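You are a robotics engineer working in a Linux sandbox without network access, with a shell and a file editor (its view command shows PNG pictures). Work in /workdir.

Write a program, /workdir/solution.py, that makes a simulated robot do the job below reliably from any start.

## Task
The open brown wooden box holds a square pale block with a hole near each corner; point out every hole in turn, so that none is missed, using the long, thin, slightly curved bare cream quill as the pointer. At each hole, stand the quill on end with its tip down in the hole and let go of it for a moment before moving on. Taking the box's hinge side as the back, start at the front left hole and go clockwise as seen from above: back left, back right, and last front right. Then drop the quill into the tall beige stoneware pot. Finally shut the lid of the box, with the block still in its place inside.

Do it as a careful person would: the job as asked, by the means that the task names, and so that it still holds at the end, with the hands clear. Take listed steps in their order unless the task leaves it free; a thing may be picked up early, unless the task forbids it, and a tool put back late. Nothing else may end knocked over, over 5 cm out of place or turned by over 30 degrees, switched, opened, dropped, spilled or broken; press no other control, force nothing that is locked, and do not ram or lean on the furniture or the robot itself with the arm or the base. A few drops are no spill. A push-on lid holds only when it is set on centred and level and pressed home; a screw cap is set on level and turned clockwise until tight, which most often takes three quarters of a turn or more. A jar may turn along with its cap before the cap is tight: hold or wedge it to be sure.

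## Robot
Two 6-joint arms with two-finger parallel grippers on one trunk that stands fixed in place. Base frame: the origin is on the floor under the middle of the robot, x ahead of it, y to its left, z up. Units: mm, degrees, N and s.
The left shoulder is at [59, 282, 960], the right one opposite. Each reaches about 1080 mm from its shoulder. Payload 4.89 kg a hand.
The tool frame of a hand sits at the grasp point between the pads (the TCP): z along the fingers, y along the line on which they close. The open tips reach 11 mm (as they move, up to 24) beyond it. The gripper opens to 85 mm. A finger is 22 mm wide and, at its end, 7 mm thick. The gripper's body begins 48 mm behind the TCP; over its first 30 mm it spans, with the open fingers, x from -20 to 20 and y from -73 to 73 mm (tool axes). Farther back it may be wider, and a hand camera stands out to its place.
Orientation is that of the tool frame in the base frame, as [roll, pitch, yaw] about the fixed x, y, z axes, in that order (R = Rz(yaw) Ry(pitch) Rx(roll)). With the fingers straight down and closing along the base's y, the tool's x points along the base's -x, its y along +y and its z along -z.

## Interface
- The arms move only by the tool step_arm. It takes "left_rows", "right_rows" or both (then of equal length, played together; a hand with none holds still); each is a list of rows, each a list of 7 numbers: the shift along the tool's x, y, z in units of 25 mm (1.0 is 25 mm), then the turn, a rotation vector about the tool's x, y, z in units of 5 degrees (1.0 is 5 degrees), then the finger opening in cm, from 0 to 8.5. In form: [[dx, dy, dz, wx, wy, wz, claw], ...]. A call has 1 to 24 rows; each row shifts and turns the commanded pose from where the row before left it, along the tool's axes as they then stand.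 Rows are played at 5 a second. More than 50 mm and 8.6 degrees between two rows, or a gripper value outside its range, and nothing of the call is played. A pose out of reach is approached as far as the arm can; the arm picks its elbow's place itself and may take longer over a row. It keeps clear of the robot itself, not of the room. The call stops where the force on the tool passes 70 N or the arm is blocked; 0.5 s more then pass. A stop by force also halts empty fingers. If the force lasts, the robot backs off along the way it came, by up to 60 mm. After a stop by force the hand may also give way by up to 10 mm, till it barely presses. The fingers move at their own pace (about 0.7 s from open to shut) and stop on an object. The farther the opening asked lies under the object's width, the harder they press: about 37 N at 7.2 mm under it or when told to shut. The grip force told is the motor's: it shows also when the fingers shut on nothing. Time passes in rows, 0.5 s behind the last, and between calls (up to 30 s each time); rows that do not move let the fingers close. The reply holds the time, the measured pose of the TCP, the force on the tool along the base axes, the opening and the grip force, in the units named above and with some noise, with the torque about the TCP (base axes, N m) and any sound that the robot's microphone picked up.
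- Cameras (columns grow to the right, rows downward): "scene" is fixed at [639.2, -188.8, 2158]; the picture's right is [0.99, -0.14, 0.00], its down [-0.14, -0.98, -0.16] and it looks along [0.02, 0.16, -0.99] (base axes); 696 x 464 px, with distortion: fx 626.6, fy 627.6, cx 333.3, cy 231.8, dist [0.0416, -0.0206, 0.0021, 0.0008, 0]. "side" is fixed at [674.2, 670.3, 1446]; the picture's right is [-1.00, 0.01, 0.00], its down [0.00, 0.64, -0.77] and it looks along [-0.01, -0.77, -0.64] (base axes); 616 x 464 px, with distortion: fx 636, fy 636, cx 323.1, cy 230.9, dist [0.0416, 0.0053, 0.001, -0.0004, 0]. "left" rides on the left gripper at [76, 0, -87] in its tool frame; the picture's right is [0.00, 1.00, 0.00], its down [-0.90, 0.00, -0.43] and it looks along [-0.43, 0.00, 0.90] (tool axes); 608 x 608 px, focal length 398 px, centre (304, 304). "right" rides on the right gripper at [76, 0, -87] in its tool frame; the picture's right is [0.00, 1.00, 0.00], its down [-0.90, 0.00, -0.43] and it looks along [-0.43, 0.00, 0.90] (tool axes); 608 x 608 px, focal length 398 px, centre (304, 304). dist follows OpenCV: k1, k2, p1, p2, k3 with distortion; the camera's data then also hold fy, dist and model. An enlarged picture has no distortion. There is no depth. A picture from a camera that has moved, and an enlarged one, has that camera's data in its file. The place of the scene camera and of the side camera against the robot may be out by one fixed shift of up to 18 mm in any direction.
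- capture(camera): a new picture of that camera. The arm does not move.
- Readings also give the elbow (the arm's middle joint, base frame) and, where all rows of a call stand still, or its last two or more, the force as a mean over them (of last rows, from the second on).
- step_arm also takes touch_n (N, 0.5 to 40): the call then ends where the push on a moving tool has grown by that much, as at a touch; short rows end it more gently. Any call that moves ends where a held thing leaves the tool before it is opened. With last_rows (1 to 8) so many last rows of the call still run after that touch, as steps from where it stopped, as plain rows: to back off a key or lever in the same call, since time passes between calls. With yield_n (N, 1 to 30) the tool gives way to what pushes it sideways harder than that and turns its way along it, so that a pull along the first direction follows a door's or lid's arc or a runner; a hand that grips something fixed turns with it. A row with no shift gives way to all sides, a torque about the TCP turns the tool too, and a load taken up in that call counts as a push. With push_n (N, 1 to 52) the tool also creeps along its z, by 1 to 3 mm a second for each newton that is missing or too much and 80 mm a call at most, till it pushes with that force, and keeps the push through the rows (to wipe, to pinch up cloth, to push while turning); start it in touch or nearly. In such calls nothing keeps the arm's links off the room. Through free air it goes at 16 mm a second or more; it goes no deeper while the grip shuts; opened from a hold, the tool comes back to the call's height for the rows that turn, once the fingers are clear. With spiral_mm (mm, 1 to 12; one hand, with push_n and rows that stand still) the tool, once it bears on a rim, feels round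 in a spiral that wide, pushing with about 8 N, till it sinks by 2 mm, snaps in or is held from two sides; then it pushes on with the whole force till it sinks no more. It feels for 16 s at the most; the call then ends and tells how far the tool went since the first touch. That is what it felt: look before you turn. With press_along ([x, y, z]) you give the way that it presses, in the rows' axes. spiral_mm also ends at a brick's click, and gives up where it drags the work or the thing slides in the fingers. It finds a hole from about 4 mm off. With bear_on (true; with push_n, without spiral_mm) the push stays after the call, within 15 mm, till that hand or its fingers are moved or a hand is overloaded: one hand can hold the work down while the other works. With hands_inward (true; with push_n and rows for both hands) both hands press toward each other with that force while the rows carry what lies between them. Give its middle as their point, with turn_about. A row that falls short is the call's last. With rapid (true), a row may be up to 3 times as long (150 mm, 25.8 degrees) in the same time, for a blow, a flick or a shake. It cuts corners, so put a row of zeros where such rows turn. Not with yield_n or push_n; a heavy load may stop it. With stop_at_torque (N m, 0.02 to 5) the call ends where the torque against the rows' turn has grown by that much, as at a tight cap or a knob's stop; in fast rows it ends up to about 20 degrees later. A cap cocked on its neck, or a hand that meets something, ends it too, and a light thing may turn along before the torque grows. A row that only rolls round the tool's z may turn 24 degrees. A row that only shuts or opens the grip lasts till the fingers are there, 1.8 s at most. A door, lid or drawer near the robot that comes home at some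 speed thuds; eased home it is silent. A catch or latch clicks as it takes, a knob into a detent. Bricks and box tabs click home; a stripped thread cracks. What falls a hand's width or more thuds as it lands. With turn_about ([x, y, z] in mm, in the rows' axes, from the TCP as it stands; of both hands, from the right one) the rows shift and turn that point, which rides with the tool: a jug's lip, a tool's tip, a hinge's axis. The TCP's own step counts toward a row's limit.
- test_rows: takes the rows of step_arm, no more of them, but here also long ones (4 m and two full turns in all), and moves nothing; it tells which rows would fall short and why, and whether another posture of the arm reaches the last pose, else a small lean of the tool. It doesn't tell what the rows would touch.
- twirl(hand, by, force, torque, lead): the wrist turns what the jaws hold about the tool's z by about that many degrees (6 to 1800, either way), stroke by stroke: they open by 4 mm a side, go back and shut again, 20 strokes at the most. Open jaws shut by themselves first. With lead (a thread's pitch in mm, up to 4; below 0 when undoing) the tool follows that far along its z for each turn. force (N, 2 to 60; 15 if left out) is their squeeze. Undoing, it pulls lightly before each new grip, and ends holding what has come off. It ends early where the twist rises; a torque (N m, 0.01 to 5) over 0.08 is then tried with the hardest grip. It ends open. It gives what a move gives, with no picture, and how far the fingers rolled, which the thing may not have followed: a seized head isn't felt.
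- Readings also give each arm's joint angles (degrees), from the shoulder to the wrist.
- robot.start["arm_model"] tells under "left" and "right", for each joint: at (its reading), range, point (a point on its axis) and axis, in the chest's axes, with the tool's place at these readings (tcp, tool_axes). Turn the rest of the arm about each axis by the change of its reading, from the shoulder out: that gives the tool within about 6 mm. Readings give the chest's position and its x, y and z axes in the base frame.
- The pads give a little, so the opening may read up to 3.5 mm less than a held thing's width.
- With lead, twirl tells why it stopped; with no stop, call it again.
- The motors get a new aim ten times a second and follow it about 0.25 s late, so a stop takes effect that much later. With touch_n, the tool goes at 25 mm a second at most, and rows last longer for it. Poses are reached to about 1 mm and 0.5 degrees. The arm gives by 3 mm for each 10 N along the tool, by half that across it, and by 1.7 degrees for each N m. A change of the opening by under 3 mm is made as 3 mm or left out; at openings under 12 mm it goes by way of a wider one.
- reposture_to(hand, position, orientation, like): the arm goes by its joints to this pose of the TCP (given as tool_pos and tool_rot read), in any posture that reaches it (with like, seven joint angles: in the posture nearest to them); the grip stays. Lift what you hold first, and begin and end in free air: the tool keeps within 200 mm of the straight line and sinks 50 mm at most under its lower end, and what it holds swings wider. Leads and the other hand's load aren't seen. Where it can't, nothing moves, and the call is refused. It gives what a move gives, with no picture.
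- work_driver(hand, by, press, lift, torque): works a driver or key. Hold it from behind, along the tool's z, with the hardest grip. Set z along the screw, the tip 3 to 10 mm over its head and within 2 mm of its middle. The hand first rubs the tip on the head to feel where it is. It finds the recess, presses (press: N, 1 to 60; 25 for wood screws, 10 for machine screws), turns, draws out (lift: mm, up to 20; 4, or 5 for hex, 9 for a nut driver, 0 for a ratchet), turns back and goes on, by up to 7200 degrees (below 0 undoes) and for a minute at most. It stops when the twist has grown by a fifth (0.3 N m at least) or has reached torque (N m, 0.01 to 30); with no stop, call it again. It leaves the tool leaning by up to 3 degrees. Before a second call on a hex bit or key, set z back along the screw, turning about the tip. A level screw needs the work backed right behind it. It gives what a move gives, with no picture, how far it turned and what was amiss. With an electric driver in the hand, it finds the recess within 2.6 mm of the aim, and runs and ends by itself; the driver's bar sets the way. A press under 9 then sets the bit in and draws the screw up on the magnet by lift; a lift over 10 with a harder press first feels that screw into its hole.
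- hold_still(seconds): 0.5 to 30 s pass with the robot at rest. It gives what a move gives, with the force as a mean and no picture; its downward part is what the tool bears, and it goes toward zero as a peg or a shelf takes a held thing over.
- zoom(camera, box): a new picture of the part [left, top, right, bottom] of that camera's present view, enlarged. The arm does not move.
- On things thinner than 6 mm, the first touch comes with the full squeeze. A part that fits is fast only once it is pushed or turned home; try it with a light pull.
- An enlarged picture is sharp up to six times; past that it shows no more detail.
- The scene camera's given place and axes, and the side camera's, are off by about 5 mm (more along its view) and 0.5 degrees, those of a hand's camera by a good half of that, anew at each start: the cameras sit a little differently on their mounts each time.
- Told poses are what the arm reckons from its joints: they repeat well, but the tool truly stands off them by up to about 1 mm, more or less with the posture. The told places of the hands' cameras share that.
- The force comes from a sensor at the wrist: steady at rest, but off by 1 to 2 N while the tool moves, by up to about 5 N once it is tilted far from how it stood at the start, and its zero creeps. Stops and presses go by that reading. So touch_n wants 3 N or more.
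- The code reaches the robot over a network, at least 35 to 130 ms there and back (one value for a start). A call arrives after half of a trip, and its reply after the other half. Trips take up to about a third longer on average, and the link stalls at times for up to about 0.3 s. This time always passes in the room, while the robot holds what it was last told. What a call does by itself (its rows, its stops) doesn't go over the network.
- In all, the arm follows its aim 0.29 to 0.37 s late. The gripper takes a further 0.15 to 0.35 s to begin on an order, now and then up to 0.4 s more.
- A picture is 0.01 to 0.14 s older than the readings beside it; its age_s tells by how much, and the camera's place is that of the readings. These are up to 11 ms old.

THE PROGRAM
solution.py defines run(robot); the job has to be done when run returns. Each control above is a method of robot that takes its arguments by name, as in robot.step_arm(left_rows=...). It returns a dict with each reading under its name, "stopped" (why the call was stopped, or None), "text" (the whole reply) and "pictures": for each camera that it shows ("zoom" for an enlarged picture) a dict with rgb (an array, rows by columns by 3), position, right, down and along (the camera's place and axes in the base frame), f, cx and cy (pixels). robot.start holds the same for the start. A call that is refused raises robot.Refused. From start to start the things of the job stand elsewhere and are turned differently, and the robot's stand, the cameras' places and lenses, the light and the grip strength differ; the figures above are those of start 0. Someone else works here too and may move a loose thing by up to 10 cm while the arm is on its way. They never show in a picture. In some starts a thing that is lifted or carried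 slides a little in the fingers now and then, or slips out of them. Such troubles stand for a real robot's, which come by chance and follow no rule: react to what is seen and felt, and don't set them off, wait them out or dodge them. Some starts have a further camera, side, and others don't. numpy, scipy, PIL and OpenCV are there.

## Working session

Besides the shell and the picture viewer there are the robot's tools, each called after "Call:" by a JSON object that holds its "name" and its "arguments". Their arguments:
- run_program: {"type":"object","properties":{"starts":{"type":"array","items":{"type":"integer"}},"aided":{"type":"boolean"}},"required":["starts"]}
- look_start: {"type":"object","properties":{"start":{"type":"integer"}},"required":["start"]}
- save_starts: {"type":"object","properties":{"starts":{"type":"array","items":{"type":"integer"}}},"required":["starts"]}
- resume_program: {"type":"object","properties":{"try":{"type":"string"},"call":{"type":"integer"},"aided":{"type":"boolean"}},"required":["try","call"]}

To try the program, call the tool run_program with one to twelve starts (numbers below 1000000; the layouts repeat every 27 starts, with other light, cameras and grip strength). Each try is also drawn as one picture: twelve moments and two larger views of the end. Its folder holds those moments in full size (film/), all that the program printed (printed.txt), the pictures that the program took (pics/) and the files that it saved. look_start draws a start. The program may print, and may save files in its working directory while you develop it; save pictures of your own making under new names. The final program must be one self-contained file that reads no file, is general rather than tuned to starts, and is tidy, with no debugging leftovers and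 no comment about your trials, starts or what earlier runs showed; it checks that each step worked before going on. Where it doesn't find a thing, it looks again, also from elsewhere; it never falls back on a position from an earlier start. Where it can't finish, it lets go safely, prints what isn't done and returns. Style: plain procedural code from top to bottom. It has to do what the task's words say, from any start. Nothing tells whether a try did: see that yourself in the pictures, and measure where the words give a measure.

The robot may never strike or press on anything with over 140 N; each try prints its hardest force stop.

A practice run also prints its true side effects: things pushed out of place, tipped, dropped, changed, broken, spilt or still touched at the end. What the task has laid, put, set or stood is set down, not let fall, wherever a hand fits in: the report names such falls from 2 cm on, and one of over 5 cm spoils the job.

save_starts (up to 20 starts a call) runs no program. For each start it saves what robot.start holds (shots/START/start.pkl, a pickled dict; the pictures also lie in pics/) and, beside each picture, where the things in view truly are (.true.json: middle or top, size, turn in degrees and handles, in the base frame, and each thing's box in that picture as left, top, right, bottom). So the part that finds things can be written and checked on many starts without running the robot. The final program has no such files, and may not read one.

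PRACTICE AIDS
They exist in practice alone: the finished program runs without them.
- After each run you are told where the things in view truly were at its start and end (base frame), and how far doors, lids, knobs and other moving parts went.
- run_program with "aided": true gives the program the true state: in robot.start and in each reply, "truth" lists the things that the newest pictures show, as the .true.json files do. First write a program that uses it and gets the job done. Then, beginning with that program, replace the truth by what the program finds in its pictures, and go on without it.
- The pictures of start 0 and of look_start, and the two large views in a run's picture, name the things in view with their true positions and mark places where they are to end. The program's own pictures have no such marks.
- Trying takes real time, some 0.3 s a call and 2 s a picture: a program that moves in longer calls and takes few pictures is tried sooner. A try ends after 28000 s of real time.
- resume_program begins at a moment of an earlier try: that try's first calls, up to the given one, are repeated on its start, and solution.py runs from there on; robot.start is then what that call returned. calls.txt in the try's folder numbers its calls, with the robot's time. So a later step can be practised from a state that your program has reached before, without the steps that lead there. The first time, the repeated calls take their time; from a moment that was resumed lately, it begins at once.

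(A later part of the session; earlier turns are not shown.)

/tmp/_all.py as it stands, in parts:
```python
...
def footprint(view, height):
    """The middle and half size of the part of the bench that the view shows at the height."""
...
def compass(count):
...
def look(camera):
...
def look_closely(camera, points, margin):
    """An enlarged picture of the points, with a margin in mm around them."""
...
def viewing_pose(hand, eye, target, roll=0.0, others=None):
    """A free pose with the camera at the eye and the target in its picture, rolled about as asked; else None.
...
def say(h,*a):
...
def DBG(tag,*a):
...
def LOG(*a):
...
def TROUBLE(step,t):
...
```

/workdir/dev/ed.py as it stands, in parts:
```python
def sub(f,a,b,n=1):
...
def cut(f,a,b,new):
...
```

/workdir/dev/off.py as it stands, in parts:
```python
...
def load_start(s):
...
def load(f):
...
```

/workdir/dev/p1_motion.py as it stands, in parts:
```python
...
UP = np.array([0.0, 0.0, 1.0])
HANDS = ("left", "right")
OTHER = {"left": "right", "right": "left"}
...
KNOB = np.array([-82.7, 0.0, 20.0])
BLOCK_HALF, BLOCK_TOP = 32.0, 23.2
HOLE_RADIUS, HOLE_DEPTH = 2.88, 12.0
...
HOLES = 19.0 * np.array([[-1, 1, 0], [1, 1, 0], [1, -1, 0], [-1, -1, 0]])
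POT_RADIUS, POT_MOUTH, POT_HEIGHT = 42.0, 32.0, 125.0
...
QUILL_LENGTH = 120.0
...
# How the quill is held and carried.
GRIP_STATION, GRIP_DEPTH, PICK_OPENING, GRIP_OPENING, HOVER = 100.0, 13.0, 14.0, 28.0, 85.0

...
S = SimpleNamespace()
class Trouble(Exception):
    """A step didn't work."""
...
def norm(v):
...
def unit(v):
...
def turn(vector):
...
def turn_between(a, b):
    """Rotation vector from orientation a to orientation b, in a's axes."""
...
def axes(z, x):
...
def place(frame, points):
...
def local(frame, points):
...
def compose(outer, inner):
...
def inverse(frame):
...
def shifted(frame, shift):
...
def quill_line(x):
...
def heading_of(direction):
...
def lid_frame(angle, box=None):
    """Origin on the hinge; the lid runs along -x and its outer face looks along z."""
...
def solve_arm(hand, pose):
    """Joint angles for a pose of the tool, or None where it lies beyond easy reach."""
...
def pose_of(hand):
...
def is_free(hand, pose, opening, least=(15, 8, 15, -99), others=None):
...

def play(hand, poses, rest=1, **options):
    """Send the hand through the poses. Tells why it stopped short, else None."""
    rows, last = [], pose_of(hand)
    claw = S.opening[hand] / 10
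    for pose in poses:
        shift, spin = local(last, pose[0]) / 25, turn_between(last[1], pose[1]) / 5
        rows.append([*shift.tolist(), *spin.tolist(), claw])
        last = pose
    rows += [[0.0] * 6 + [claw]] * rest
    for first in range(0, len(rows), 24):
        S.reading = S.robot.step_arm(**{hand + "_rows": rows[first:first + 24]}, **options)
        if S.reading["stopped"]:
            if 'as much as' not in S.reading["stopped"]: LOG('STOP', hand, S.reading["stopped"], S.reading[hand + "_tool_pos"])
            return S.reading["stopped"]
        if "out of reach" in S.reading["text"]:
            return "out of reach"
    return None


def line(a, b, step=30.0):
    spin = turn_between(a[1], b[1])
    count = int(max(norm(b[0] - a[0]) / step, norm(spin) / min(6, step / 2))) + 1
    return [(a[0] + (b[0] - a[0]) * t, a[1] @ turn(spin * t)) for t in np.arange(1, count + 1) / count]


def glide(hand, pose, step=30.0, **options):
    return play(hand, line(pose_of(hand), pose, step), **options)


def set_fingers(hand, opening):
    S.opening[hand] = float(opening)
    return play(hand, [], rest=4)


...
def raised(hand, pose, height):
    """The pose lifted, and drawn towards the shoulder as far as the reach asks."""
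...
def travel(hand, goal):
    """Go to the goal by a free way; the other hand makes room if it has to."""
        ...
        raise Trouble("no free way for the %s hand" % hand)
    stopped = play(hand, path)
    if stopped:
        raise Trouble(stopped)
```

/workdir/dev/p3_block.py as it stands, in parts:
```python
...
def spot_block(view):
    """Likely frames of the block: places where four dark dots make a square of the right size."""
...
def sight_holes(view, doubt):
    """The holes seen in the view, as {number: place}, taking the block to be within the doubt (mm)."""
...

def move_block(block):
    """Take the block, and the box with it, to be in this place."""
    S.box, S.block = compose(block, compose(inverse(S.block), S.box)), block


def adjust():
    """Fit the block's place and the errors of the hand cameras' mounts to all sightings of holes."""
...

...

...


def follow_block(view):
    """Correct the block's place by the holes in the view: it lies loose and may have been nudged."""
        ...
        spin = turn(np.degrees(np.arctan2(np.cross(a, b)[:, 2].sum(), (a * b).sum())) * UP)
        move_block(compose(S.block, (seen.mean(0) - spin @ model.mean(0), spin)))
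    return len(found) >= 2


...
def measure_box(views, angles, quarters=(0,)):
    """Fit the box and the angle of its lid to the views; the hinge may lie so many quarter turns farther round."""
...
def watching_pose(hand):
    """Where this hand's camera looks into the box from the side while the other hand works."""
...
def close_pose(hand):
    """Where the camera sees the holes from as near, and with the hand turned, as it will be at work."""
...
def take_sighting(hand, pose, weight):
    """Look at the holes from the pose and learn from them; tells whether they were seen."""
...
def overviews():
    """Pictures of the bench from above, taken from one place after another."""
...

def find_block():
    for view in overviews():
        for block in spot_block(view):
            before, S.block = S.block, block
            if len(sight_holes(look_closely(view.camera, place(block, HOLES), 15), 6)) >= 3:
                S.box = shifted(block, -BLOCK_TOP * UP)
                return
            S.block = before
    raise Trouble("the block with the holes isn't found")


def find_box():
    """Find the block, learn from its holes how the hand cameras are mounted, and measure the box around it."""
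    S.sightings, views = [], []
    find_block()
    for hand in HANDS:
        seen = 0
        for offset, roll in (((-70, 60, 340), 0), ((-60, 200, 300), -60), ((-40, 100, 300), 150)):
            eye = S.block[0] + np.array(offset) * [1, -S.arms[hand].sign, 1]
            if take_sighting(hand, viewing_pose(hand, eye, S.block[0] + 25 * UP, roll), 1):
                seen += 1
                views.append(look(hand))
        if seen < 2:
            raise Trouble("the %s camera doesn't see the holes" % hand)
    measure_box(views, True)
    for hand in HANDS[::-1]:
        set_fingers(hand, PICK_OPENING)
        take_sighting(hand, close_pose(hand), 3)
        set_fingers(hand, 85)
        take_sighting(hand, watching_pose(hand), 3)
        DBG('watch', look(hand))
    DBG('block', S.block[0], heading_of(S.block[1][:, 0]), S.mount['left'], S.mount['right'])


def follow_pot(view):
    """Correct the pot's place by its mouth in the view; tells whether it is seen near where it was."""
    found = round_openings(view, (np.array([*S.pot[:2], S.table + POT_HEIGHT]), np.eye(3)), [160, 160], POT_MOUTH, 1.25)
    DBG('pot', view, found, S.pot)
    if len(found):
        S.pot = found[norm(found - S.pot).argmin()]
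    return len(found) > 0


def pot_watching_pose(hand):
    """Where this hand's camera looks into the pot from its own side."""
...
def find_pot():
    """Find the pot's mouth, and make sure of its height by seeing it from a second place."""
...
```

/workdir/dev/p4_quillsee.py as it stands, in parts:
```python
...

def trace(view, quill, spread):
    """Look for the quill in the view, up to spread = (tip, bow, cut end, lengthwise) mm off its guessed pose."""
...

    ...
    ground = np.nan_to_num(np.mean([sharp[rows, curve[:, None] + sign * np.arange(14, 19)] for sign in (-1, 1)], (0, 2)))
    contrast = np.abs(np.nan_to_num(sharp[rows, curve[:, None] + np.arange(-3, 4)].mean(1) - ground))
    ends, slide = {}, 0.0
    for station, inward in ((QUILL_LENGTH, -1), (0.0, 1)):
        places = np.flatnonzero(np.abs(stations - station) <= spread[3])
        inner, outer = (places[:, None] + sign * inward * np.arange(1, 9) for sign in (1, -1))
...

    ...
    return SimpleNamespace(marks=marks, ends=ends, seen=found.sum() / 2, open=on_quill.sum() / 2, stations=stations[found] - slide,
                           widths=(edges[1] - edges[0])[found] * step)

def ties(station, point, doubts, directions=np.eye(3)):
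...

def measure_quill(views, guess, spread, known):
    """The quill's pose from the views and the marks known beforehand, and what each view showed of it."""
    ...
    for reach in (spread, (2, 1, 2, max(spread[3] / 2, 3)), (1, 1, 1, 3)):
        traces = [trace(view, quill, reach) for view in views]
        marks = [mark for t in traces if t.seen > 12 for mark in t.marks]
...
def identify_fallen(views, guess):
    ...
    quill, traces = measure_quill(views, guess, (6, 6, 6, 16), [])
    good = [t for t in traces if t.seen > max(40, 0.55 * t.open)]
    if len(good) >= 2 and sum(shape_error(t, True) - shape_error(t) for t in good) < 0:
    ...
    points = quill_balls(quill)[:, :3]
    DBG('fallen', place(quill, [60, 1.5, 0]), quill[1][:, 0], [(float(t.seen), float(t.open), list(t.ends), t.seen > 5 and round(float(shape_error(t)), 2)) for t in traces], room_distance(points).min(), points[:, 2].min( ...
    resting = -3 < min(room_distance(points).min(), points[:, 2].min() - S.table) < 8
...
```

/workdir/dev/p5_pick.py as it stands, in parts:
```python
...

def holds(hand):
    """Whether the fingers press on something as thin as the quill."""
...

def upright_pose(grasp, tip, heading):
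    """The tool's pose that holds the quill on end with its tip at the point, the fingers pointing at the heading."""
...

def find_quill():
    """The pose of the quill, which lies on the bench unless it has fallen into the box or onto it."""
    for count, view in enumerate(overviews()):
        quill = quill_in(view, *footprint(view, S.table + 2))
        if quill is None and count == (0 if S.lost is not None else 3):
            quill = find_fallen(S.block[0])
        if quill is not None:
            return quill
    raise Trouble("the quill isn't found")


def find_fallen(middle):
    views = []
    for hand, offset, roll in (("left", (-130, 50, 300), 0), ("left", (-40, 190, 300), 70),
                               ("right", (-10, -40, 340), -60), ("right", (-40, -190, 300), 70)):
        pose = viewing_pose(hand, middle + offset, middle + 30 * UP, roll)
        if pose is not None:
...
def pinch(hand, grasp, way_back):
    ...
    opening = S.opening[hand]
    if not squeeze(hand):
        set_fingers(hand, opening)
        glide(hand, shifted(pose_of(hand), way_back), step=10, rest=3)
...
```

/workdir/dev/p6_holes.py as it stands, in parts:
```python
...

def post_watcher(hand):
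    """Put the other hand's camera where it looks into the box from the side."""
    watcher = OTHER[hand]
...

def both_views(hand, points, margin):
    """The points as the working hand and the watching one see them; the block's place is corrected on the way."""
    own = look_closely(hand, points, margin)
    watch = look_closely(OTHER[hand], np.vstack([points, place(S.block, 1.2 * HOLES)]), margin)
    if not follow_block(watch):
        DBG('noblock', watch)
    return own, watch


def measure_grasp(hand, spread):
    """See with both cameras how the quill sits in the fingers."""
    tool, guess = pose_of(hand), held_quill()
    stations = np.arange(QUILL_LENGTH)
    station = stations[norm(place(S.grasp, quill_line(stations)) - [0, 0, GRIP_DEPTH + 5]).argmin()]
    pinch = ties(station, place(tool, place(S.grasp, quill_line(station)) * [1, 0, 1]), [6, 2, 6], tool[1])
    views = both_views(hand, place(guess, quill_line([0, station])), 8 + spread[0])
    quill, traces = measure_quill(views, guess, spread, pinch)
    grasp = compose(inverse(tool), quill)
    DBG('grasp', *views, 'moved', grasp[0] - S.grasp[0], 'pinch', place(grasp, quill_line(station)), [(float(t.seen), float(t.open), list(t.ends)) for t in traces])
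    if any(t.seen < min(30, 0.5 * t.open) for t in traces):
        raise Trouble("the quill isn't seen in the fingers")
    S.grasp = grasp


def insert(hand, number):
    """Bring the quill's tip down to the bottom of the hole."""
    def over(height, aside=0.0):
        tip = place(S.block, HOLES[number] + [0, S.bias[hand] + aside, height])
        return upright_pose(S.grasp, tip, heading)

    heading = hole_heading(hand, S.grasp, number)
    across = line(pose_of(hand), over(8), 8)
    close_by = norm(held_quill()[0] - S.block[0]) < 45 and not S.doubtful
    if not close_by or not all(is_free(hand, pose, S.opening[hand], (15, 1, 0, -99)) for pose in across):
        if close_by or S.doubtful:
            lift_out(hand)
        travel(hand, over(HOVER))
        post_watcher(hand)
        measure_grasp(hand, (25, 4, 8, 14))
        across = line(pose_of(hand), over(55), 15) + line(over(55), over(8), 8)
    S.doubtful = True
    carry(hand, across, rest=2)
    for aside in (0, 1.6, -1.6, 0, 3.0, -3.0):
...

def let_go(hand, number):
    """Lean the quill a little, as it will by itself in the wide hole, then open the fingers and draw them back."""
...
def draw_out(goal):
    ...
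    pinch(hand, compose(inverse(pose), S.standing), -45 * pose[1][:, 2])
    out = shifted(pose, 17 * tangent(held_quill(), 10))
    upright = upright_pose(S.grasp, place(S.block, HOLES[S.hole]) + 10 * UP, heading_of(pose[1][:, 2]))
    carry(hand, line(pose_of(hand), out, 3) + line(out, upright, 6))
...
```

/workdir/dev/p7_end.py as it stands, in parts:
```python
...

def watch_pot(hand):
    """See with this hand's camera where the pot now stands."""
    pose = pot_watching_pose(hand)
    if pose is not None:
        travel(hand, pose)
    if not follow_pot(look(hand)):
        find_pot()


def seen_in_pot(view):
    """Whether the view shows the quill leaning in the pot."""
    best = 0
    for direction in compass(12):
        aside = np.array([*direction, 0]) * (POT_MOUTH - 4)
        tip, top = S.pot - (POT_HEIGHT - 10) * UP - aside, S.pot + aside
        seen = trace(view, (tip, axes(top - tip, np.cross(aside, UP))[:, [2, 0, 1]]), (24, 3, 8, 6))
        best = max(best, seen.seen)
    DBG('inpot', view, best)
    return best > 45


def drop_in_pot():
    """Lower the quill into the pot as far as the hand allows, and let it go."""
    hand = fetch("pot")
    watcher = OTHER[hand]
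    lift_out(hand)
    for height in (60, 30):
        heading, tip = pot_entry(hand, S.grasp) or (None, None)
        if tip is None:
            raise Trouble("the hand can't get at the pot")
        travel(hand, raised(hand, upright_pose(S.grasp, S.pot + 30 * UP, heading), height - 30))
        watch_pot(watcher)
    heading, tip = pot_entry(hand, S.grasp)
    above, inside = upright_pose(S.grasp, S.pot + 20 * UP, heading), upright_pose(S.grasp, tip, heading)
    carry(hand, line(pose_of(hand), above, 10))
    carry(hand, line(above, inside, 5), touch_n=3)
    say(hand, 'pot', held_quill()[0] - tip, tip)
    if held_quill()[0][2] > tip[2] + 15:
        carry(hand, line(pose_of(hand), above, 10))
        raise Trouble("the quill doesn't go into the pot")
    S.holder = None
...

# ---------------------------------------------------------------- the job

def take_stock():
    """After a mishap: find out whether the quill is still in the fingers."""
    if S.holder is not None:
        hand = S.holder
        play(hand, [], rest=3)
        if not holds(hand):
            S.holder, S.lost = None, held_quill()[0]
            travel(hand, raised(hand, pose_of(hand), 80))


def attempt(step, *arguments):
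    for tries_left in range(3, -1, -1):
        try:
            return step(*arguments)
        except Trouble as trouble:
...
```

```bash
cd /workdir/dev; python3 - <<'E'
from ed import *
cut('p1_motion.py',"def play","def line",'''def play(hand, poses, rest=1, **options):
    """Send the hand through the poses. With touch_n it ends at a touch, and tells so; any other stop is trouble."""
    rows, last = [], pose_of(hand)
    claw = S.opening[hand] / 10
    for pose in poses:
        shift, spin = local(last, pose[0]) / 25, turn_between(last[1], pose[1]) / 5
        rows.append([*shift.tolist(), *spin.tolist(), claw])
        last = pose
    rows += [[0.0] * 6 + [claw]] * rest
    for first in range(0, len(rows), 24):
        S.reading = S.robot.step_arm(**{hand + "_rows": rows[first:first + 24]}, **options)
        stopped = S.reading["stopped"]
        if S.holder == hand and not holds(hand):
            LOG('LOST', hand, stopped, held_quill()[0] - S.block[0], held_quill()[1][:, 0])
            raise Trouble("the quill has left the fingers")
        if stopped and "as much as was asked" in stopped:
            return True
        if stopped or "out of reach" in S.reading["text"]:
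            raise Trouble(stopped or "a pose is out of reach")
    return False


def holds(hand):
    """Whether the fingers press on something as thin as the quill."""
    return S.reading[hand + "_grasp_force"] > 6 and 1.2 < S.reading[hand + "_gripper_width"] < 6


''')
sub('p1_motion.py','''    S.opening[hand] = float(opening)
    return play(hand, [], rest=4)
''','''    if S.opening[hand] != opening:
        S.opening[hand] = float(opening)
        play(hand, [], rest=4)
''')
sub('p1_motion.py','''    stopped = play(hand, path)
    if stopped:
        raise Trouble(stopped)
''','''    play(hand, path)
''')
cut('p5_pick.py',"def holds","def upright_pose","")
sub('p5_pick.py','''    if not squeeze(hand):
''','''    set_fingers(hand, 1)
    play(hand, [], rest=3)
    if not holds(hand):
''')
for f in ('p5_pick.py','p6_holes.py'): sub(f,"carry(hand,","play(hand,",0)
# block / box
cut('p3_block.py',"def move_block","def adjust",'''def move_block(block):
    """Take the block, and the box with it, to be in this place."""
    S.box, S.block = compose(block, compose(inverse(S.block), S.box)), block


''')
sub('p3_block.py',"        move_block(compose(S.block, (seen.mean(0) - spin @ model.mean(0), spin)))\n","        S.block = compose(S.block, (seen.mean(0) - spin @ model.mean(0), spin))\n")
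cut('p3_block.py',"def find_block","def follow_pot",'''def find_block():
    """The block's frame, with x turned away from the robot."""
    before = S.block
    for view in overviews():
        for block in spot_block(view):
            S.block = block
            found = len(sight_holes(look_closely(view.camera, place(block, HOLES), 15), 6)) >= 3
            S.block = before
            if found:
                return block
    raise Trouble("the block with the holes isn't found")


def find_box():
    """Find the block, learn from its holes how the hand cameras are mounted, and measure the box around it."""
    S.block = find_block()
    S.box, S.sightings, views = shifted(S.block, -BLOCK_TOP * UP), [], []
    for hand in HANDS:
        seen = 0
        for offset, roll in (((-70, 60, 340), 0), ((-60, 200, 300), -60), ((-40, 100, 300), 150)):
            eye = S.block[0] + np.array(offset) * [1, -S.arms[hand].sign, 1]
            if take_sighting(hand, viewing_pose(hand, eye, S.block[0] + 25 * UP, roll), 1):
                seen += 1
                views.append(look(hand))
        if seen < 2:
            raise Trouble("the %s camera doesn't see the holes" % hand)
    quarters, quality = measure_box(views, range(75, 106, 3), range(4))
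    if quality < 0.6:
        raise Trouble("the open box isn't seen around the block")
    S.block = S.block[0], S.block[1] @ turn(90 * quarters * UP)
    S.sightings = [(view, (np.array(numbers) + quarters) % 4, pixels, weight) for view, numbers, pixels, weight in S.sightings]
    for hand in HANDS[::-1]:
        set_fingers(hand, PICK_OPENING)
        take_sighting(hand, close_pose(hand), 3)
        take_sighting(hand, watching_pose(hand), 3)
        set_fingers(hand, 85)
    DBG('block', S.block[0], heading_of(S.block[1][:, 0]), S.mount['left'], S.mount['right'])


def post_watcher(watcher):
    """Put this hand's camera where it looks into the box from the side."""
    pose = watching_pose(watcher)
    if pose is None:
        raise Trouble("the %s camera can't be placed to watch" % watcher)
    set_fingers(watcher, 85)
    if norm(pose[0] - pose_of(watcher)[0]) > 15:
        travel(watcher, pose)


def check_box(watcher):
    """See that the box stands where it did; if it doesn't, find it again and tell so."""
    post_watcher(watcher)
    if follow_block(look_closely(watcher, place(S.block, HOLES), 22)):
        return
    DBG('noblock', look(watcher))
    before, (middle, spin) = S.block, find_block()
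    quarters = round((heading_of(before[1][:, 0]) - heading_of(spin[:, 0])) / 90)
    move_block((middle, spin @ turn(90 * quarters * UP)))
    if S.standing is not None:
        S.standing = compose(S.block, compose(inverse(before), S.standing))
    post_watcher(watcher)
    if norm(S.block[0] - before[0]) > 6:
        raise Trouble("the box has been moved")


''')
# trace: contrast, ends optional
sub('p4_quillsee.py','''    contrast = np.abs(np.nan_to_num(sharp[rows, curve[:, None] + np.arange(-3, 4)].mean(1) - ground))
    ends, slide = {}, 0.0
    for station, inward in ((QUILL_LENGTH, -1), (0.0, 1)):
''','''    paler = np.nan_to_num(sharp[rows, curve[:, None] + np.arange(-3, 4)].mean(1) - ground)
    contrast, ends, slide = np.abs(paler), {}, 0.0
    for station, inward in ((QUILL_LENGTH, -1), (0.0, 1)) if with_ends else ():
''')
sub('p4_quillsee.py','def trace(view, quill, spread):','def trace(view, quill, spread, with_ends=True):')
sub('p4_quillsee.py','''                           widths=(edges[1] - edges[0])[found] * step)''','''                           widths=(edges[1] - edges[0])[found] * step, pale=(found & (paler > 0.08)).sum() / 2)''')
sub('p4_quillsee.py','def measure_quill(views, guess, spread, known):','def measure_quill(views, guess, spread, known, with_ends=(True,) * 4):')
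sub('p4_quillsee.py','[trace(view, quill, reach) for view in views]','[trace(view, quill, reach, flag) for view, flag in zip(views, with_ends)]')
sub('p4_quillsee.py',"good = [t for t in traces if t.seen > max(40, 0.55 * t.open)]","good = [t for t in traces if t.seen > 0.55 * t.open and t.pale > 25]",0)
sub('p4_quillsee.py',"[(float(t.seen), float(t.open), list(t.ends), t.seen > 5","[(float(t.seen), float(t.open), float(t.pale), list(t.ends), t.seen > 5")
cut('p5_pick.py',"def find_quill","def find_fallen",'''def find_quill():
    """The pose of the quill, which lies on the bench unless it has fallen into the box or onto it."""
    at_box = S.lost is not None and norm((S.lost - S.block[0])[:2]) < 120
    quill = find_fallen(S.block[0]) if at_box else None
    for view in overviews() if quill is None else ():
        quill = quill_in(view, *footprint(view, S.table + 2))
        if quill is not None:
            break
    if quill is None and not at_box:
        quill = find_fallen(S.block[0])
    if quill is None:
        raise Trouble("the quill isn't found")
    return quill


''')
cut('p6_holes.py',"def post_watcher","def let_go",'''def both_views(hand, points, margin):
    """The points as the working hand and the watching one see them; the block's place is corrected on the way."""
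    own = look_closely(hand, points, margin)
    watch = look_closely(OTHER[hand], np.vstack([points, place(S.block, 1.2 * HOLES)]), margin)
    if not follow_block(watch):
        check_box(OTHER[hand])
    return own, watch


def measure_grasp(hand, spread, with_tip):
    """See with both cameras how the quill sits in the fingers. Its tip shows well only above the box."""
    tool, guess = pose_of(hand), held_quill()
    stations = np.arange(QUILL_LENGTH)
    station = stations[norm(place(S.grasp, quill_line(stations)) - [0, 0, GRIP_DEPTH + 5]).argmin()]
    known = ties(station, place(tool, place(S.grasp, quill_line(station)) * [1, 0, 1]), [6, 2, 6], tool[1])
    views = both_views(hand, place(guess, quill_line([0, station])), 8 + spread[0])
    quill, traces = measure_quill(views, guess, spread, known, (with_tip, False))
    grasp = compose(inverse(tool), quill)
    DBG('grasp', *views, 'moved', grasp[0] - S.grasp[0], 'pinch', place(grasp, quill_line(station)), [(float(t.seen), float(t.open), list(t.ends)) for t in traces])
    if any(t.seen < min(30, 0.5 * t.open) for t in traces):
        raise Trouble("the quill isn't seen in the fingers")
    S.grasp = grasp


def lift_out(hand):
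    """Raise the quill's tip above the box's rim."""
    rise = S.block[0][2] + HOVER - held_quill()[0][2]
    if rise > 5:
        glide(hand, raised(hand, pose_of(hand), rise), step=15)


def insert(hand, number):
    """Bring the quill's tip down to the bottom of the hole, feeling to either side if it lands on the edge."""
    def over(height, aside=0.0):
        return upright_pose(S.grasp, place(S.block, HOLES[number] + [0, S.bias[hand] + aside, height]), heading)

    heading = hole_heading(hand, S.grasp, number)
    way = line(pose_of(hand), over(SKIM), 8)
    in_box = norm((held_quill()[0] - S.block[0])[:2]) < 45
    from_above = S.doubtful or not in_box or not all(is_free(hand, pose, S.opening[hand], (15, 1, 0, -99)) for pose in way)
    S.doubtful, asides = True, [0, 1.6, -1.6, 0, 3.0, -3.0]
    for _ in range(8):
        if from_above:
            lift_out(hand)
            check_box(OTHER[hand])
            travel(hand, over(HOVER))
            measure_grasp(hand, (25, 4, 8, 20), True)
            way = line(pose_of(hand), over(55), 15) + line(over(55), over(SKIM), 8)
        play(hand, way, rest=2)
        measure_grasp(hand, (10, 2, 4, 0), False)
        glide(hand, over(SKIM - 2, asides[0]), step=2)
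        touched = glide(hand, over(-HOLE_DEPTH - 7, asides[0]), step=1.3, rest=0, touch_n=3.5)
        depth = S.block[0][2] - held_quill()[0][2]
        say(hand, 'in', number, asides[0], held_quill()[0] - place(S.block, HOLES[number]))
        if touched and abs(depth - HOLE_DEPTH) < 4.5:
            S.bias[hand], S.doubtful = np.clip(S.bias[hand] + asides[0], -2.5, 2.5), False
            return
        way, on_edge = line(pose_of(hand), shifted(pose_of(hand), (SKIM + depth) * UP), 4), abs(depth) < 2.5
        asides = asides[on_edge:]
        from_above = not on_edge or len(asides) == 3
        if not asides:
            break
    raise Trouble("the tip doesn't go into the hole")


''')
sub('p6_holes.py',"        post_watcher(hand)\n","        post_watcher(OTHER[hand])\n")
sub('p6_holes.py',"place(S.block, HOLES[S.hole]) + 10 * UP,","place(S.block, HOLES[S.hole]) + SKIM * UP,")
sub('p6_holes.py',"    out = shifted(pose, 17 * tangent","    out = shifted(pose, 22 * tangent")
sub('p1_motion.py',"GRIP_OPENING, HOVER = 100.0, 13.0, 14.0, 28.0, 85.0","GRIP_OPENING = 100.0, 13.0, 14.0, 28.0\nSKIM, HOVER = 16.0, 85.0")
cut('p7_end.py',"def watch_pot","# ---------------------------------------------------------------- the job",'''def watch_pot(hand):
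    """See with this hand's camera where the pot now stands; tells whether it is still where it was."""
    before, pose = S.pot, pot_watching_pose(hand)
    if pose is not None:
        set_fingers(hand, 85)
        travel(hand, pose)
    if not follow_pot(look(hand)) or norm(S.pot - before) > 20:
        find_pot()
    return norm(S.pot - before) < 6


def leans_in_pot(view):
    """How long a piece of the quill the view shows running from the pot's floor up to its wall."""
    tip, seen = S.pot - (POT_HEIGHT - 10) * UP, []
    for x, y in compass(14):
        aside = np.array([x, y, 0]) * (POT_MOUTH - 2)
        quill = tip, axes(S.pot + aside - tip, aside)[:, [2, 0, 1]]
        seen.append(trace(view, quill, (14, 4, 8, 0), False).seen)
    DBG('inpot', view, np.array(seen))
    return max(seen)


def seen_in_pot():
    for hand, offset in itertools.product(sorted(HANDS, key=lambda hand: norm(pose_of(hand)[0] - S.pot)), ((-25, 0), (0, 25))):
        pose = viewing_pose(hand, S.pot + [*offset, 240], S.pot - 25 * unit(np.array([1.0, 0, 0])), 0)
        if pose is not None:
            set_fingers(hand, 85)
            travel(hand, pose)
            if leans_in_pot(look_closely(hand, S.pot, 50)) > 70:
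                return True
    return False


def drop_in_pot():
    """Lower the quill into the pot as far as the hand allows, and let it go."""
    if S.lost is not None and norm((S.lost - S.pot)[:2]) < 100 and seen_in_pot():
        return
    hand = fetch("pot")
    lift_out(hand)
    watch_pot(OTHER[hand])
    for _ in range(3):
        entry = pot_entry(hand, S.grasp)
        if entry is None:
            raise Trouble("the hand can't get at the pot")
        heading, tip = entry
        travel(hand, upright_pose(S.grasp, S.pot + 35 * UP, heading))
        if watch_pot(OTHER[hand]):
            break
    tip[:2] = S.pot[:2]
    above, inside = upright_pose(S.grasp, S.pot + 25 * UP, heading), upright_pose(S.grasp, tip, heading)
    glide(hand, above, step=10)
    glide(hand, inside, step=5, touch_n=3.5)
    say(hand, 'pot', held_quill()[0] - tip, tip)
    if held_quill()[0][2] > tip[2] + 40:
        glide(hand, above, step=10)
        lay_down(None)
        raise Trouble("the quill doesn't go into the pot")
    S.holder, S.lost = None, tip
    set_fingers(hand, PICK_OPENING)
    play(hand, [], rest=3)
    glide(hand, shifted(pose_of(hand), 50 * UP - 20 * pose_of(hand)[1][:, 2]), step=10)
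    if not seen_in_pot():
        raise Trouble("the quill isn't seen in the pot")


# ---------------------------------------------------------------- the lid

def knob_pose(angle, lean, gap=0.0):
    """The tool's pose with the knob between the finger tips. The hand turns with the lid as far as the bench allows."""
    orientation = S.box[1] @ turn([0, 180 - min(90 - angle + lean, 70), 0])
    return place(lid_frame(angle), KNOB + [0, 0, gap + 0.15 * abs(lean)]) - 14 * orientation[:, 2], orientation


def behind_lid(lean):
    """The poses just above the lid's edge and beside its knob, both well behind its face."""
    beside = knob_pose(S.lid, lean, 8)
    return shifted(beside, -36 * lid_frame(S.lid)[1][:, 0]), beside


def lid_is_shut(hand):
    views = [look(hand), look(OTHER[hand])]
    return measure_box(views, range(0, 31, 3))[1] > 0.12 and S.lid < 3.5 and all(len(sight_holes(view, 12)) < 2 for view in views)


def shut_lid():
    """Take the lid by its knob and lead it down."""
    hands = sorted(HANDS, key=lambda hand: norm(S.arms[hand].base - S.box[0]))
    if S.lid < 45:
        if lid_is_shut(hands[0]):
            return
        measure_box([look(hand) for hand in HANDS], range(0, 106, 3))
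    check_box(hands[1])
    if norm(local(S.box, S.block[0])[:2]) > 25:
        raise Trouble("the block isn't in its place")
    choices = [(hand, lean) for hand in hands for lean in range(-4, 25, 2)
               if all(solve_arm(hand, shifted(pose, 6 * S.box[1][:, 0])) is not None for pose in behind_lid(lean))]
    if not choices:
        raise Trouble("no hand can get at the lid's knob")
    hand, lean = choices[0]
    set_fingers(hand, 30)
    travel(hand, behind_lid(lean)[0])
    post_watcher(OTHER[hand])
    if measure_box([look(hand), look(OTHER[hand])], S.lid + np.arange(-12, 13, 3))[1] < 0.5:
        raise Trouble("the lid isn't where it was")
    above, beside = behind_lid(lean)
    glide(hand, above, step=8)
    if glide(hand, beside, step=3, touch_n=4):
        glide(hand, above, step=8)
        raise Trouble("the fingers touch the lid's edge")
    start = S.lid - 2
    glide(hand, knob_pose(start, lean), step=3, rest=2)
    set_fingers(hand, 10)
    say(hand, 'knob', lean)
    try:
        if S.reading[hand + "_gripper_width"] < 10.8 or S.reading[hand + "_grasp_force"] < 6:
            raise Trouble("the fingers missed the knob")
        S.lid = 0.0
        play(hand, [knob_pose(angle, lean) for angle in np.arange(start - 3, 12, -3)])
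        say(hand, 'low')
        play(hand, [knob_pose(angle, lean) for angle in np.arange(12, -4, -1)], rest=0, touch_n=5)
        say(hand, 'down', pose_of(hand)[0] - knob_pose(0, lean)[0])
    finally:
        set_fingers(hand, 30)
        glide(hand, shifted(pose_of(hand), 45 * unit(0.8 * UP - pose_of(hand)[1][:, 2])), step=10)
    pose = viewing_pose(hand, place(S.box, [-170, 0, 260]), place(S.box, [0, 0, 60]))
    travel(hand, pose or S.home[hand])
    if not lid_is_shut(hand):
        raise Trouble("the lid isn't seen to be shut")


''')
sub('p7_end.py',"S.pot - 25 * unit(np.array([1.0, 0, 0])), 0)","S.pot)")
cut('p7_end.py',"def take_stock","def attempt",'''def take_stock():
    """After a mishap: find out whether the quill is still in the fingers."""
    hand, S.holder = S.holder, None
    if hand is not None:
        play(hand, [], rest=3)
        if holds(hand):
            S.holder = hand
        else:
            S.lost, S.doubtful = compose(pose_of(hand), S.grasp)[0], True
            set_fingers(hand, PICK_OPENING)
            glide(hand, raised(hand, pose_of(hand), 70), step=15)


''')
E
cat > /tmp/p.py <<'E'
exec(open('/workdir/dev/off.py').read())
load_start(0)
import time
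for f in sorted(glob.glob('/workdir/runs/016*/*inpot.pkl')):
    v=load(f[:-4]);v.arms=np.zeros((1,4));t=time.time();leans_in_pot(v)
print(time.time()-t)
E
python3 /tmp/p.py; cd ..; dev/mk.sh
```

```text
inpot 001 [  0.    2.    0.    5.5   0.    4.   61.5 115.5  10.5   1.    0.5   0.    1.    0. ]
inpot 002 [  0.    0.    0.    0.    0.    1.5  49.5 114.5  13.   11.    4.    4.    0.    0.5]
inpot 003 [ 18.    7.5  14.   18.5  29.5  29.   41.   47.5 115.   48.   26.   24.5  20.   15. ]
inpot 004 [ 5.5  4.5  0.   3.   9.5 61.5 98.5  6.5  3.5  0.   1.5  5.   0.   0. ]
inpot 005 [  3.    0.    0.    0.   12.   58.  109.5   9.5  19.    1.5   1.5   6.5   4.5   0. ]
inpot 006 [ 2.   1.   5.   8.  12.  18.5 67.5 94.  61.5 10.5 20.5 21.5 10.5  7. ]
inpot 007 [ 12.   10.   11.   12.   17.5  22.5  76.5 102.5  61.5  25.    9.   16.    8.5   8.5]
inpot 008 [ 32.  110.5  93.5  21.    6.5   0.    5.5  12.    8.    2.    0.    0.    5.   10.5]
0.35927891731262207
```

```bash
cd /workdir; cat > dev/sum.sh <<'E'
#!/bin/bash
# usage: sum.sh runprefix [pattern]
P=${2:-'in|TROUBLE|TRUTH|LOST|STOP|fgrip|reached|laid|noblock|knob|down'}
for d in $(ls -d /workdir/runs/$1_start* | sort -V); do echo "== ${d##*/} $(tail -1 $d/printed.txt | cut -c1-80)"; grep -E "^[0-9]+ ($P) " $d/log.txt | sed 's/| left F/|L/;s/| right F/|R/' | python3 -c "
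import sys,re
o=[]
for l in sys.stdin:
    l=l.strip();m=re.match(r'(\d+) in (\d) (\S+) \[\s*\S+\s+\S+\s+([-\d.]+)',l)
    if m:o.append(f'h{m[2]}'+('' if m[3]=='0' else '('+m[3]+')')+f':{float(m[4]):.0f}')
    else:o.append('\n   '+re.sub(r' +',' ',l)[:${3:-130}]+'\n  ')
print('  ',re.sub(r'\n\s*\n','\n',' '.join(o)).rstrip())"; done
E
chmod +x dev/sum.sh
```

```text
(no output)
```

Call:
{"name": "run_program", "arguments": {"starts": [0,3,5,7,8,10,15,17], "aided": true}}

```text
start 0: the program ran to its end; ended at 402 s after 286 calls; force stops 0; side effects: feather goose tipped; feather barred tipped; feather pheasant tipped; quill upright curved on the floor; feather goose was pushed out of place; feather down tan was pushed out of place; picture: runs/017_start0/film.png
truly, at the start (base frame, mm): curved long quill middle [716.0, 117.0, 762.0], turned -86.0 degrees; first jig hole top [811.0, 169.0, 771.0], turned -90.0 degrees; third jig hole top [849.0, 169.0, 771.0], turned -90.0 degrees; fourth jig hole top [849.0, 131.0, 771.0], turned -90.0 degrees; second jig hole top [811.0, 131.0, 771.0], turned -90.0 degrees; stoneware feather pot middle [830.0, -304.0, 822.0], turned -6.0 degrees; chair box lid middle [882.0, 150.0, 882.0], turned to 92.1 degrees (shut 0.0, open 105.0)
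truly, at the end (base frame, mm): curved long quill middle [549.0, 340.0, 2.0], turned 146.0 degrees; stoneware feather pot middle [830.0, -304.0, 822.0], turned -6.0 degrees; chair box lid middle [826.0, 150.0, 835.0], turned to -0.0 degrees (shut 0.0, open 105.0)
truly, parts that move: chair box lid turns from 0 (shut) to 105 (open) degrees: 92.1 at the start, -0 to 92.1 on the way, -0 at the end
Trouble: the quill has left the fingers
Trouble: the quill isn't found
Trouble: the quill has left the fingers
Trouble: the quill isn't found
Not done (the quill isn't found): pointing out the front left hole, pointing out the back left hole, pointing out the back right hole, pointing out the front right hole, dropping the quill into the pot, shutting the lid.

start 3: the program ran to its end; ended at 644 s after 365 calls; force stops 0; side effects: none; picture: runs/017_start3/film.png
truly, at the start (base frame, mm): curved long quill middle [770.0, -152.0, 762.0], turned -180.0 degrees; first jig hole top [761.0, 169.0, 771.0], turned -90.0 degrees; third jig hole top [799.0, 169.0, 771.0], turned -90.0 degrees; fourth jig hole top [799.0, 131.0, 771.0], turned -90.0 degrees; second jig hole top [761.0, 131.0, 771.0], turned -90.0 degrees; stoneware feather pot middle [799.0, -315.0, 822.0], turned 139.0 degrees; chair box lid middle [832.0, 150.0, 882.0], turned to 92.1 degrees (shut 0.0, open 105.0)
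truly, at the end (base frame, mm): stoneware feather pot middle [799.0, -315.0, 822.0], turned 139.0 degrees; chair box lid middle [773.0, 149.0, 835.0], turned to -0.0 degrees (shut 0.0, open 105.0)
truly, parts that move: chair box lid turns from 0 (shut) to 105 (open) degrees: 92.1 at the start, -0 to 93 on the way, -0 at the end
Trouble: the quill has left the fingers
Trouble: the lid isn't seen to be shut
Trouble: the block with the holes isn't found
Trouble: the block with the holes isn't found
Trouble: the block with the holes isn't found
Not done (the block with the holes isn't found): shutting the lid.

start 5: the program ran to its end; ended at 422 s after 217 calls; force stops 0; side effects: none; picture: runs/017_start5/film.png
truly, at the start (base frame, mm): curved long quill middle [682.0, 106.0, 762.0], turned 26.0 degrees; first jig hole top [761.0, 269.0, 771.0], turned -90.0 degrees; third jig hole top [799.0, 269.0, 771.0], turned -90.0 degrees; fourth jig hole top [799.0, 231.0, 771.0], turned -90.0 degrees; second jig hole top [761.0, 231.0, 771.0], turned -90.0 degrees; stoneware feather pot middle [775.0, -81.0, 822.0], turned -115.0 degrees; chair box lid middle [832.0, 250.0, 882.0], turned to 92.1 degrees (shut 0.0, open 105.0)
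truly, at the end (base frame, mm): curved long quill middle [760.0, -85.0, 823.0], turned -173.0 degrees; stoneware feather pot middle [775.0, -81.0, 822.0], turned -115.0 degrees; chair box lid middle [774.0, 250.0, 835.0], turned to -0.0 degrees (shut 0.0, open 105.0); wooden chair box middle [778.0, 250.0, 795.0], turned -90.0 degrees
truly, parts that move: chair box lid turns from 0 (shut) to 105 (open) degrees: 92.1 at the start, -0 to 93 on the way, -0 at the end
Trouble: the lid isn't seen to be shut
Trouble: the block with the holes isn't found
Done.

start 7: the program crashed; ended at 415 s after 235 calls; force stops 0; side effects: quill upright curved is still touched; picture: runs/017_start7/film.png
truly, at the start (base frame, mm): curved long quill middle [702.0, -178.0, 762.0], turned -136.0 degrees; first jig hole top [811.0, 219.0, 771.0], turned -90.0 degrees; third jig hole top [849.0, 219.0, 771.0], turned -90.0 degrees; fourth jig hole top [849.0, 181.0, 771.0], turned -90.0 degrees; second jig hole top [811.0, 181.0, 771.0], turned -90.0 degrees; stoneware feather pot middle [749.0, -331.0, 822.0], turned -178.0 degrees; chair box lid middle [882.0, 200.0, 882.0], turned to 92.1 degrees (shut 0.0, open 105.0); wooden chair box middle [830.0, 200.0, 795.0], turned -90.0 degrees; four-hole leg jig middle [830.0, 200.0, 774.0], turned -90.0 degrees
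truly, at the end (base frame, mm): curved long quill middle [809.0, 181.0, 843.0], turned -163.0 degrees; first jig hole top [810.0, 220.0, 771.0], turned -90.0 degrees; third jig hole top [848.0, 220.0, 771.0], turned -90.0 degrees; fourth jig hole top [849.0, 182.0, 771.0], turned -90.0 degrees; second jig hole top [811.0, 182.0, 771.0], turned -90.0 degrees; stoneware feather pot middle [749.0, -331.0, 822.0], turned -178.0 degrees; chair box lid middle [883.0, 200.0, 882.0], turned to 92.7 degrees (shut 0.0, open 105.0); wooden chair box middle [830.0, 200.0, 795.0], turned -90.0 degrees; four-hole leg jig middle [830.0, 201.0, 774.0], turned -90.0 degrees; dark grey feather middle [982.0, 40.0, 763.0], turned 65.0 degrees; thick quill rail middle [1031.0, 85.0, 762.0], turned -112.0 degrees; pencil middle [1025.0, 325.0, 764.0], turned 3.0 degrees; small spotted feather middle [1060.0, 75.0, 763.0], turned 6.0 degrees; pointed clear quill tube middle [1090.0, 118.0, 762.0], turned -92.0 degrees; plywood gluing jig middle [995.0, 435.0, 765.0], turned -90.0 degrees; thin clear quill tube middle [1092.0, 49.0, 761.0], turned -54.0 degrees
truly, parts that move: chair box lid turns from 0 (shut) to 105 (open) degrees: 92.1 at the start, 92.1 to 92.7 on the way, 92.7 at the end
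Trouble: the quill has left the fingers
Trouble: the quill has left the fingers
Trouble: the quill has left the fingers
Traceback (most recent call last):
  File "solution.py", line 1582, in run
    attempt(*steps[0][1:])
    ~~~~~~~^^^^^^^^^^^^^^^
  File "solution.py", line 1566, in attempt
    return step(*arguments)
  File "solution.py", line 1411, in point_out
    insert(hand, number)
    ~~~~~~^^^^^^^^^^^^^^
  File "solution.py", line 1341, in insert
    asides = asides[on_edge:]
             ~~~~~~^^^^^^^^^^
TypeError: slice indices must be integers or None or have an __index__ method

start 8: the program ran to its end; ended at 676 s after 371 calls; force stops 0; side effects: none; picture: runs/017_start8/film.png
truly, at the start (base frame, mm): curved long quill middle [890.0, -144.0, 762.0], turned 79.0 degrees; first jig hole top [811.0, 269.0, 771.0], turned -90.0 degrees; third jig hole top [849.0, 269.0, 771.0], turned -90.0 degrees; fourth jig hole top [849.0, 231.0, 771.0], turned -90.0 degrees; second jig hole top [811.0, 231.0, 771.0], turned -90.0 degrees; stoneware feather pot middle [864.0, -334.0, 822.0], turned -122.0 degrees; chair box lid middle [882.0, 250.0, 882.0], turned to 92.1 degrees (shut 0.0, open 105.0)
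truly, at the end (base frame, mm): curved long quill middle [849.0, -343.0, 823.0], turned -150.0 degrees; stoneware feather pot middle [864.0, -334.0, 822.0], turned -122.0 degrees; chair box lid middle [822.0, 251.0, 835.0], turned to -0.0 degrees (shut 0.0, open 105.0)
truly, parts that move: chair box lid turns from 0 (shut) to 105 (open) degrees: 92.1 at the start, 0 to 93 on the way, -0 at the end
Trouble: the quill is no longer where it was seen
Trouble: the lid isn't seen to be shut
Trouble: the block with the holes isn't found
Trouble: the block with the holes isn't found
Trouble: the block with the holes isn't found
Not done (the block with the holes isn't found): shutting the lid.

start 10: the program ran to its end; ended at 363 s after 176 calls; force stops 0; side effects: none; picture: runs/017_start10/film.png
truly, at the start (base frame, mm): curved long quill middle [732.0, -13.0, 762.0], turned 121.0 degrees; first jig hole top [811.0, 169.0, 771.0], turned -90.0 degrees; third jig hole top [849.0, 169.0, 771.0], turned -90.0 degrees; fourth jig hole top [849.0, 131.0, 771.0], turned -90.0 degrees; second jig hole top [811.0, 131.0, 771.0], turned -90.0 degrees; stoneware feather pot middle [793.0, -282.0, 822.0], turned 132.0 degrees; chair box lid middle [882.0, 150.0, 882.0], turned to 92.1 degrees (shut 0.0, open 105.0)
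truly, at the end (base frame, mm): curved long quill middle [778.0, -276.0, 823.0], turned 155.0 degrees; first jig hole top [803.0, 168.0, 771.0], turned -91.0 degrees; third jig hole top [841.0, 168.0, 771.0], turned -91.0 degrees; fourth jig hole top [841.0, 130.0, 771.0], turned -91.0 degrees; second jig hole top [803.0, 130.0, 771.0], turned -91.0 degrees; stoneware feather pot middle [793.0, -282.0, 822.0], turned 132.0 degrees; chair box lid middle [821.0, 149.0, 835.0], turned to -0.0 degrees (shut 0.0, open 105.0)
truly, parts that move: chair box lid turns from 0 (shut) to 105 (open) degrees: 92.1 at the start, -0 to 92.9 on the way, -0 at the end
Done.

start 15: the program ran to its end; ended at 414 s after 229 calls; force stops 0; side effects: none; picture: runs/017_start15/film.png
truly, at the start (base frame, mm): curved long quill middle [712.0, 139.0, 762.0], turned 29.0 degrees; first jig hole top [811.0, 169.0, 771.0], turned -90.0 degrees; third jig hole top [849.0, 169.0, 771.0], turned -90.0 degrees; fourth jig hole top [849.0, 131.0, 771.0], turned -90.0 degrees; second jig hole top [811.0, 131.0, 771.0], turned -90.0 degrees; stoneware feather pot middle [785.0, -69.0, 822.0], turned -116.0 degrees; chair box lid middle [882.0, 150.0, 882.0], turned to 92.1 degrees (shut 0.0, open 105.0)
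truly, at the end (base frame, mm): curved long quill middle [771.0, -59.0, 823.0], turned 135.0 degrees; first jig hole top [811.0, 169.0, 771.0], turned -89.0 degrees; third jig hole top [849.0, 170.0, 771.0], turned -89.0 degrees; fourth jig hole top [849.0, 132.0, 771.0], turned -89.0 degrees; second jig hole top [811.0, 131.0, 771.0], turned -89.0 degrees; stoneware feather pot middle [785.0, -69.0, 822.0], turned -116.0 degrees; chair box lid middle [880.0, 152.0, 883.0], turned to 88.6 degrees (shut 0.0, open 105.0)
truly, parts that move: chair box lid turns from 0 (shut) to 105 (open) degrees: 92.1 at the start, 88.6 to 92.9 on the way, 88.6 at the end
Trouble: the fingers missed the knob
Trouble: the fingers missed the knob
Trouble: the fingers missed the knob
Trouble: the fingers missed the knob
Not done (the fingers missed the knob): shutting the lid.

start 17: the program ran to its end; ended at 357 s after 177 calls; force stops 0; side effects: none; picture: runs/017_start17/film.png
truly, at the start (base frame, mm): curved long quill middle [638.0, -176.0, 762.0], turned 78.0 degrees; first jig hole top [761.0, 219.0, 771.0], turned -90.0 degrees; third jig hole top [799.0, 219.0, 771.0], turned -90.0 degrees; fourth jig hole top [799.0, 181.0, 771.0], turned -90.0 degrees; second jig hole top [761.0, 181.0, 771.0], turned -90.0 degrees; stoneware feather pot middle [751.0, 44.0, 822.0], turned 51.0 degrees; chair box lid middle [832.0, 200.0, 882.0], turned to 92.1 degrees (shut 0.0, open 105.0)
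truly, at the end (base frame, mm): curved long quill middle [737.0, 51.0, 822.0], turned 151.0 degrees; first jig hole top [754.0, 220.0, 771.0], turned -89.0 degrees; third jig hole top [792.0, 220.0, 771.0], turned -89.0 degrees; fourth jig hole top [793.0, 182.0, 771.0], turned -89.0 degrees; second jig hole top [755.0, 182.0, 771.0], turned -89.0 degrees; stoneware feather pot middle [751.0, 44.0, 822.0], turned 51.0 degrees; chair box lid middle [772.0, 200.0, 835.0], turned to -0.0 degrees (shut 0.0, open 105.0); wooden chair box middle [776.0, 200.0, 795.0], turned -90.0 degrees
truly, parts that move: chair box lid turns from 0 (shut) to 105 (open) degrees: 92.1 at the start, -0 to 93 on the way, -0 at the end
Done.
```

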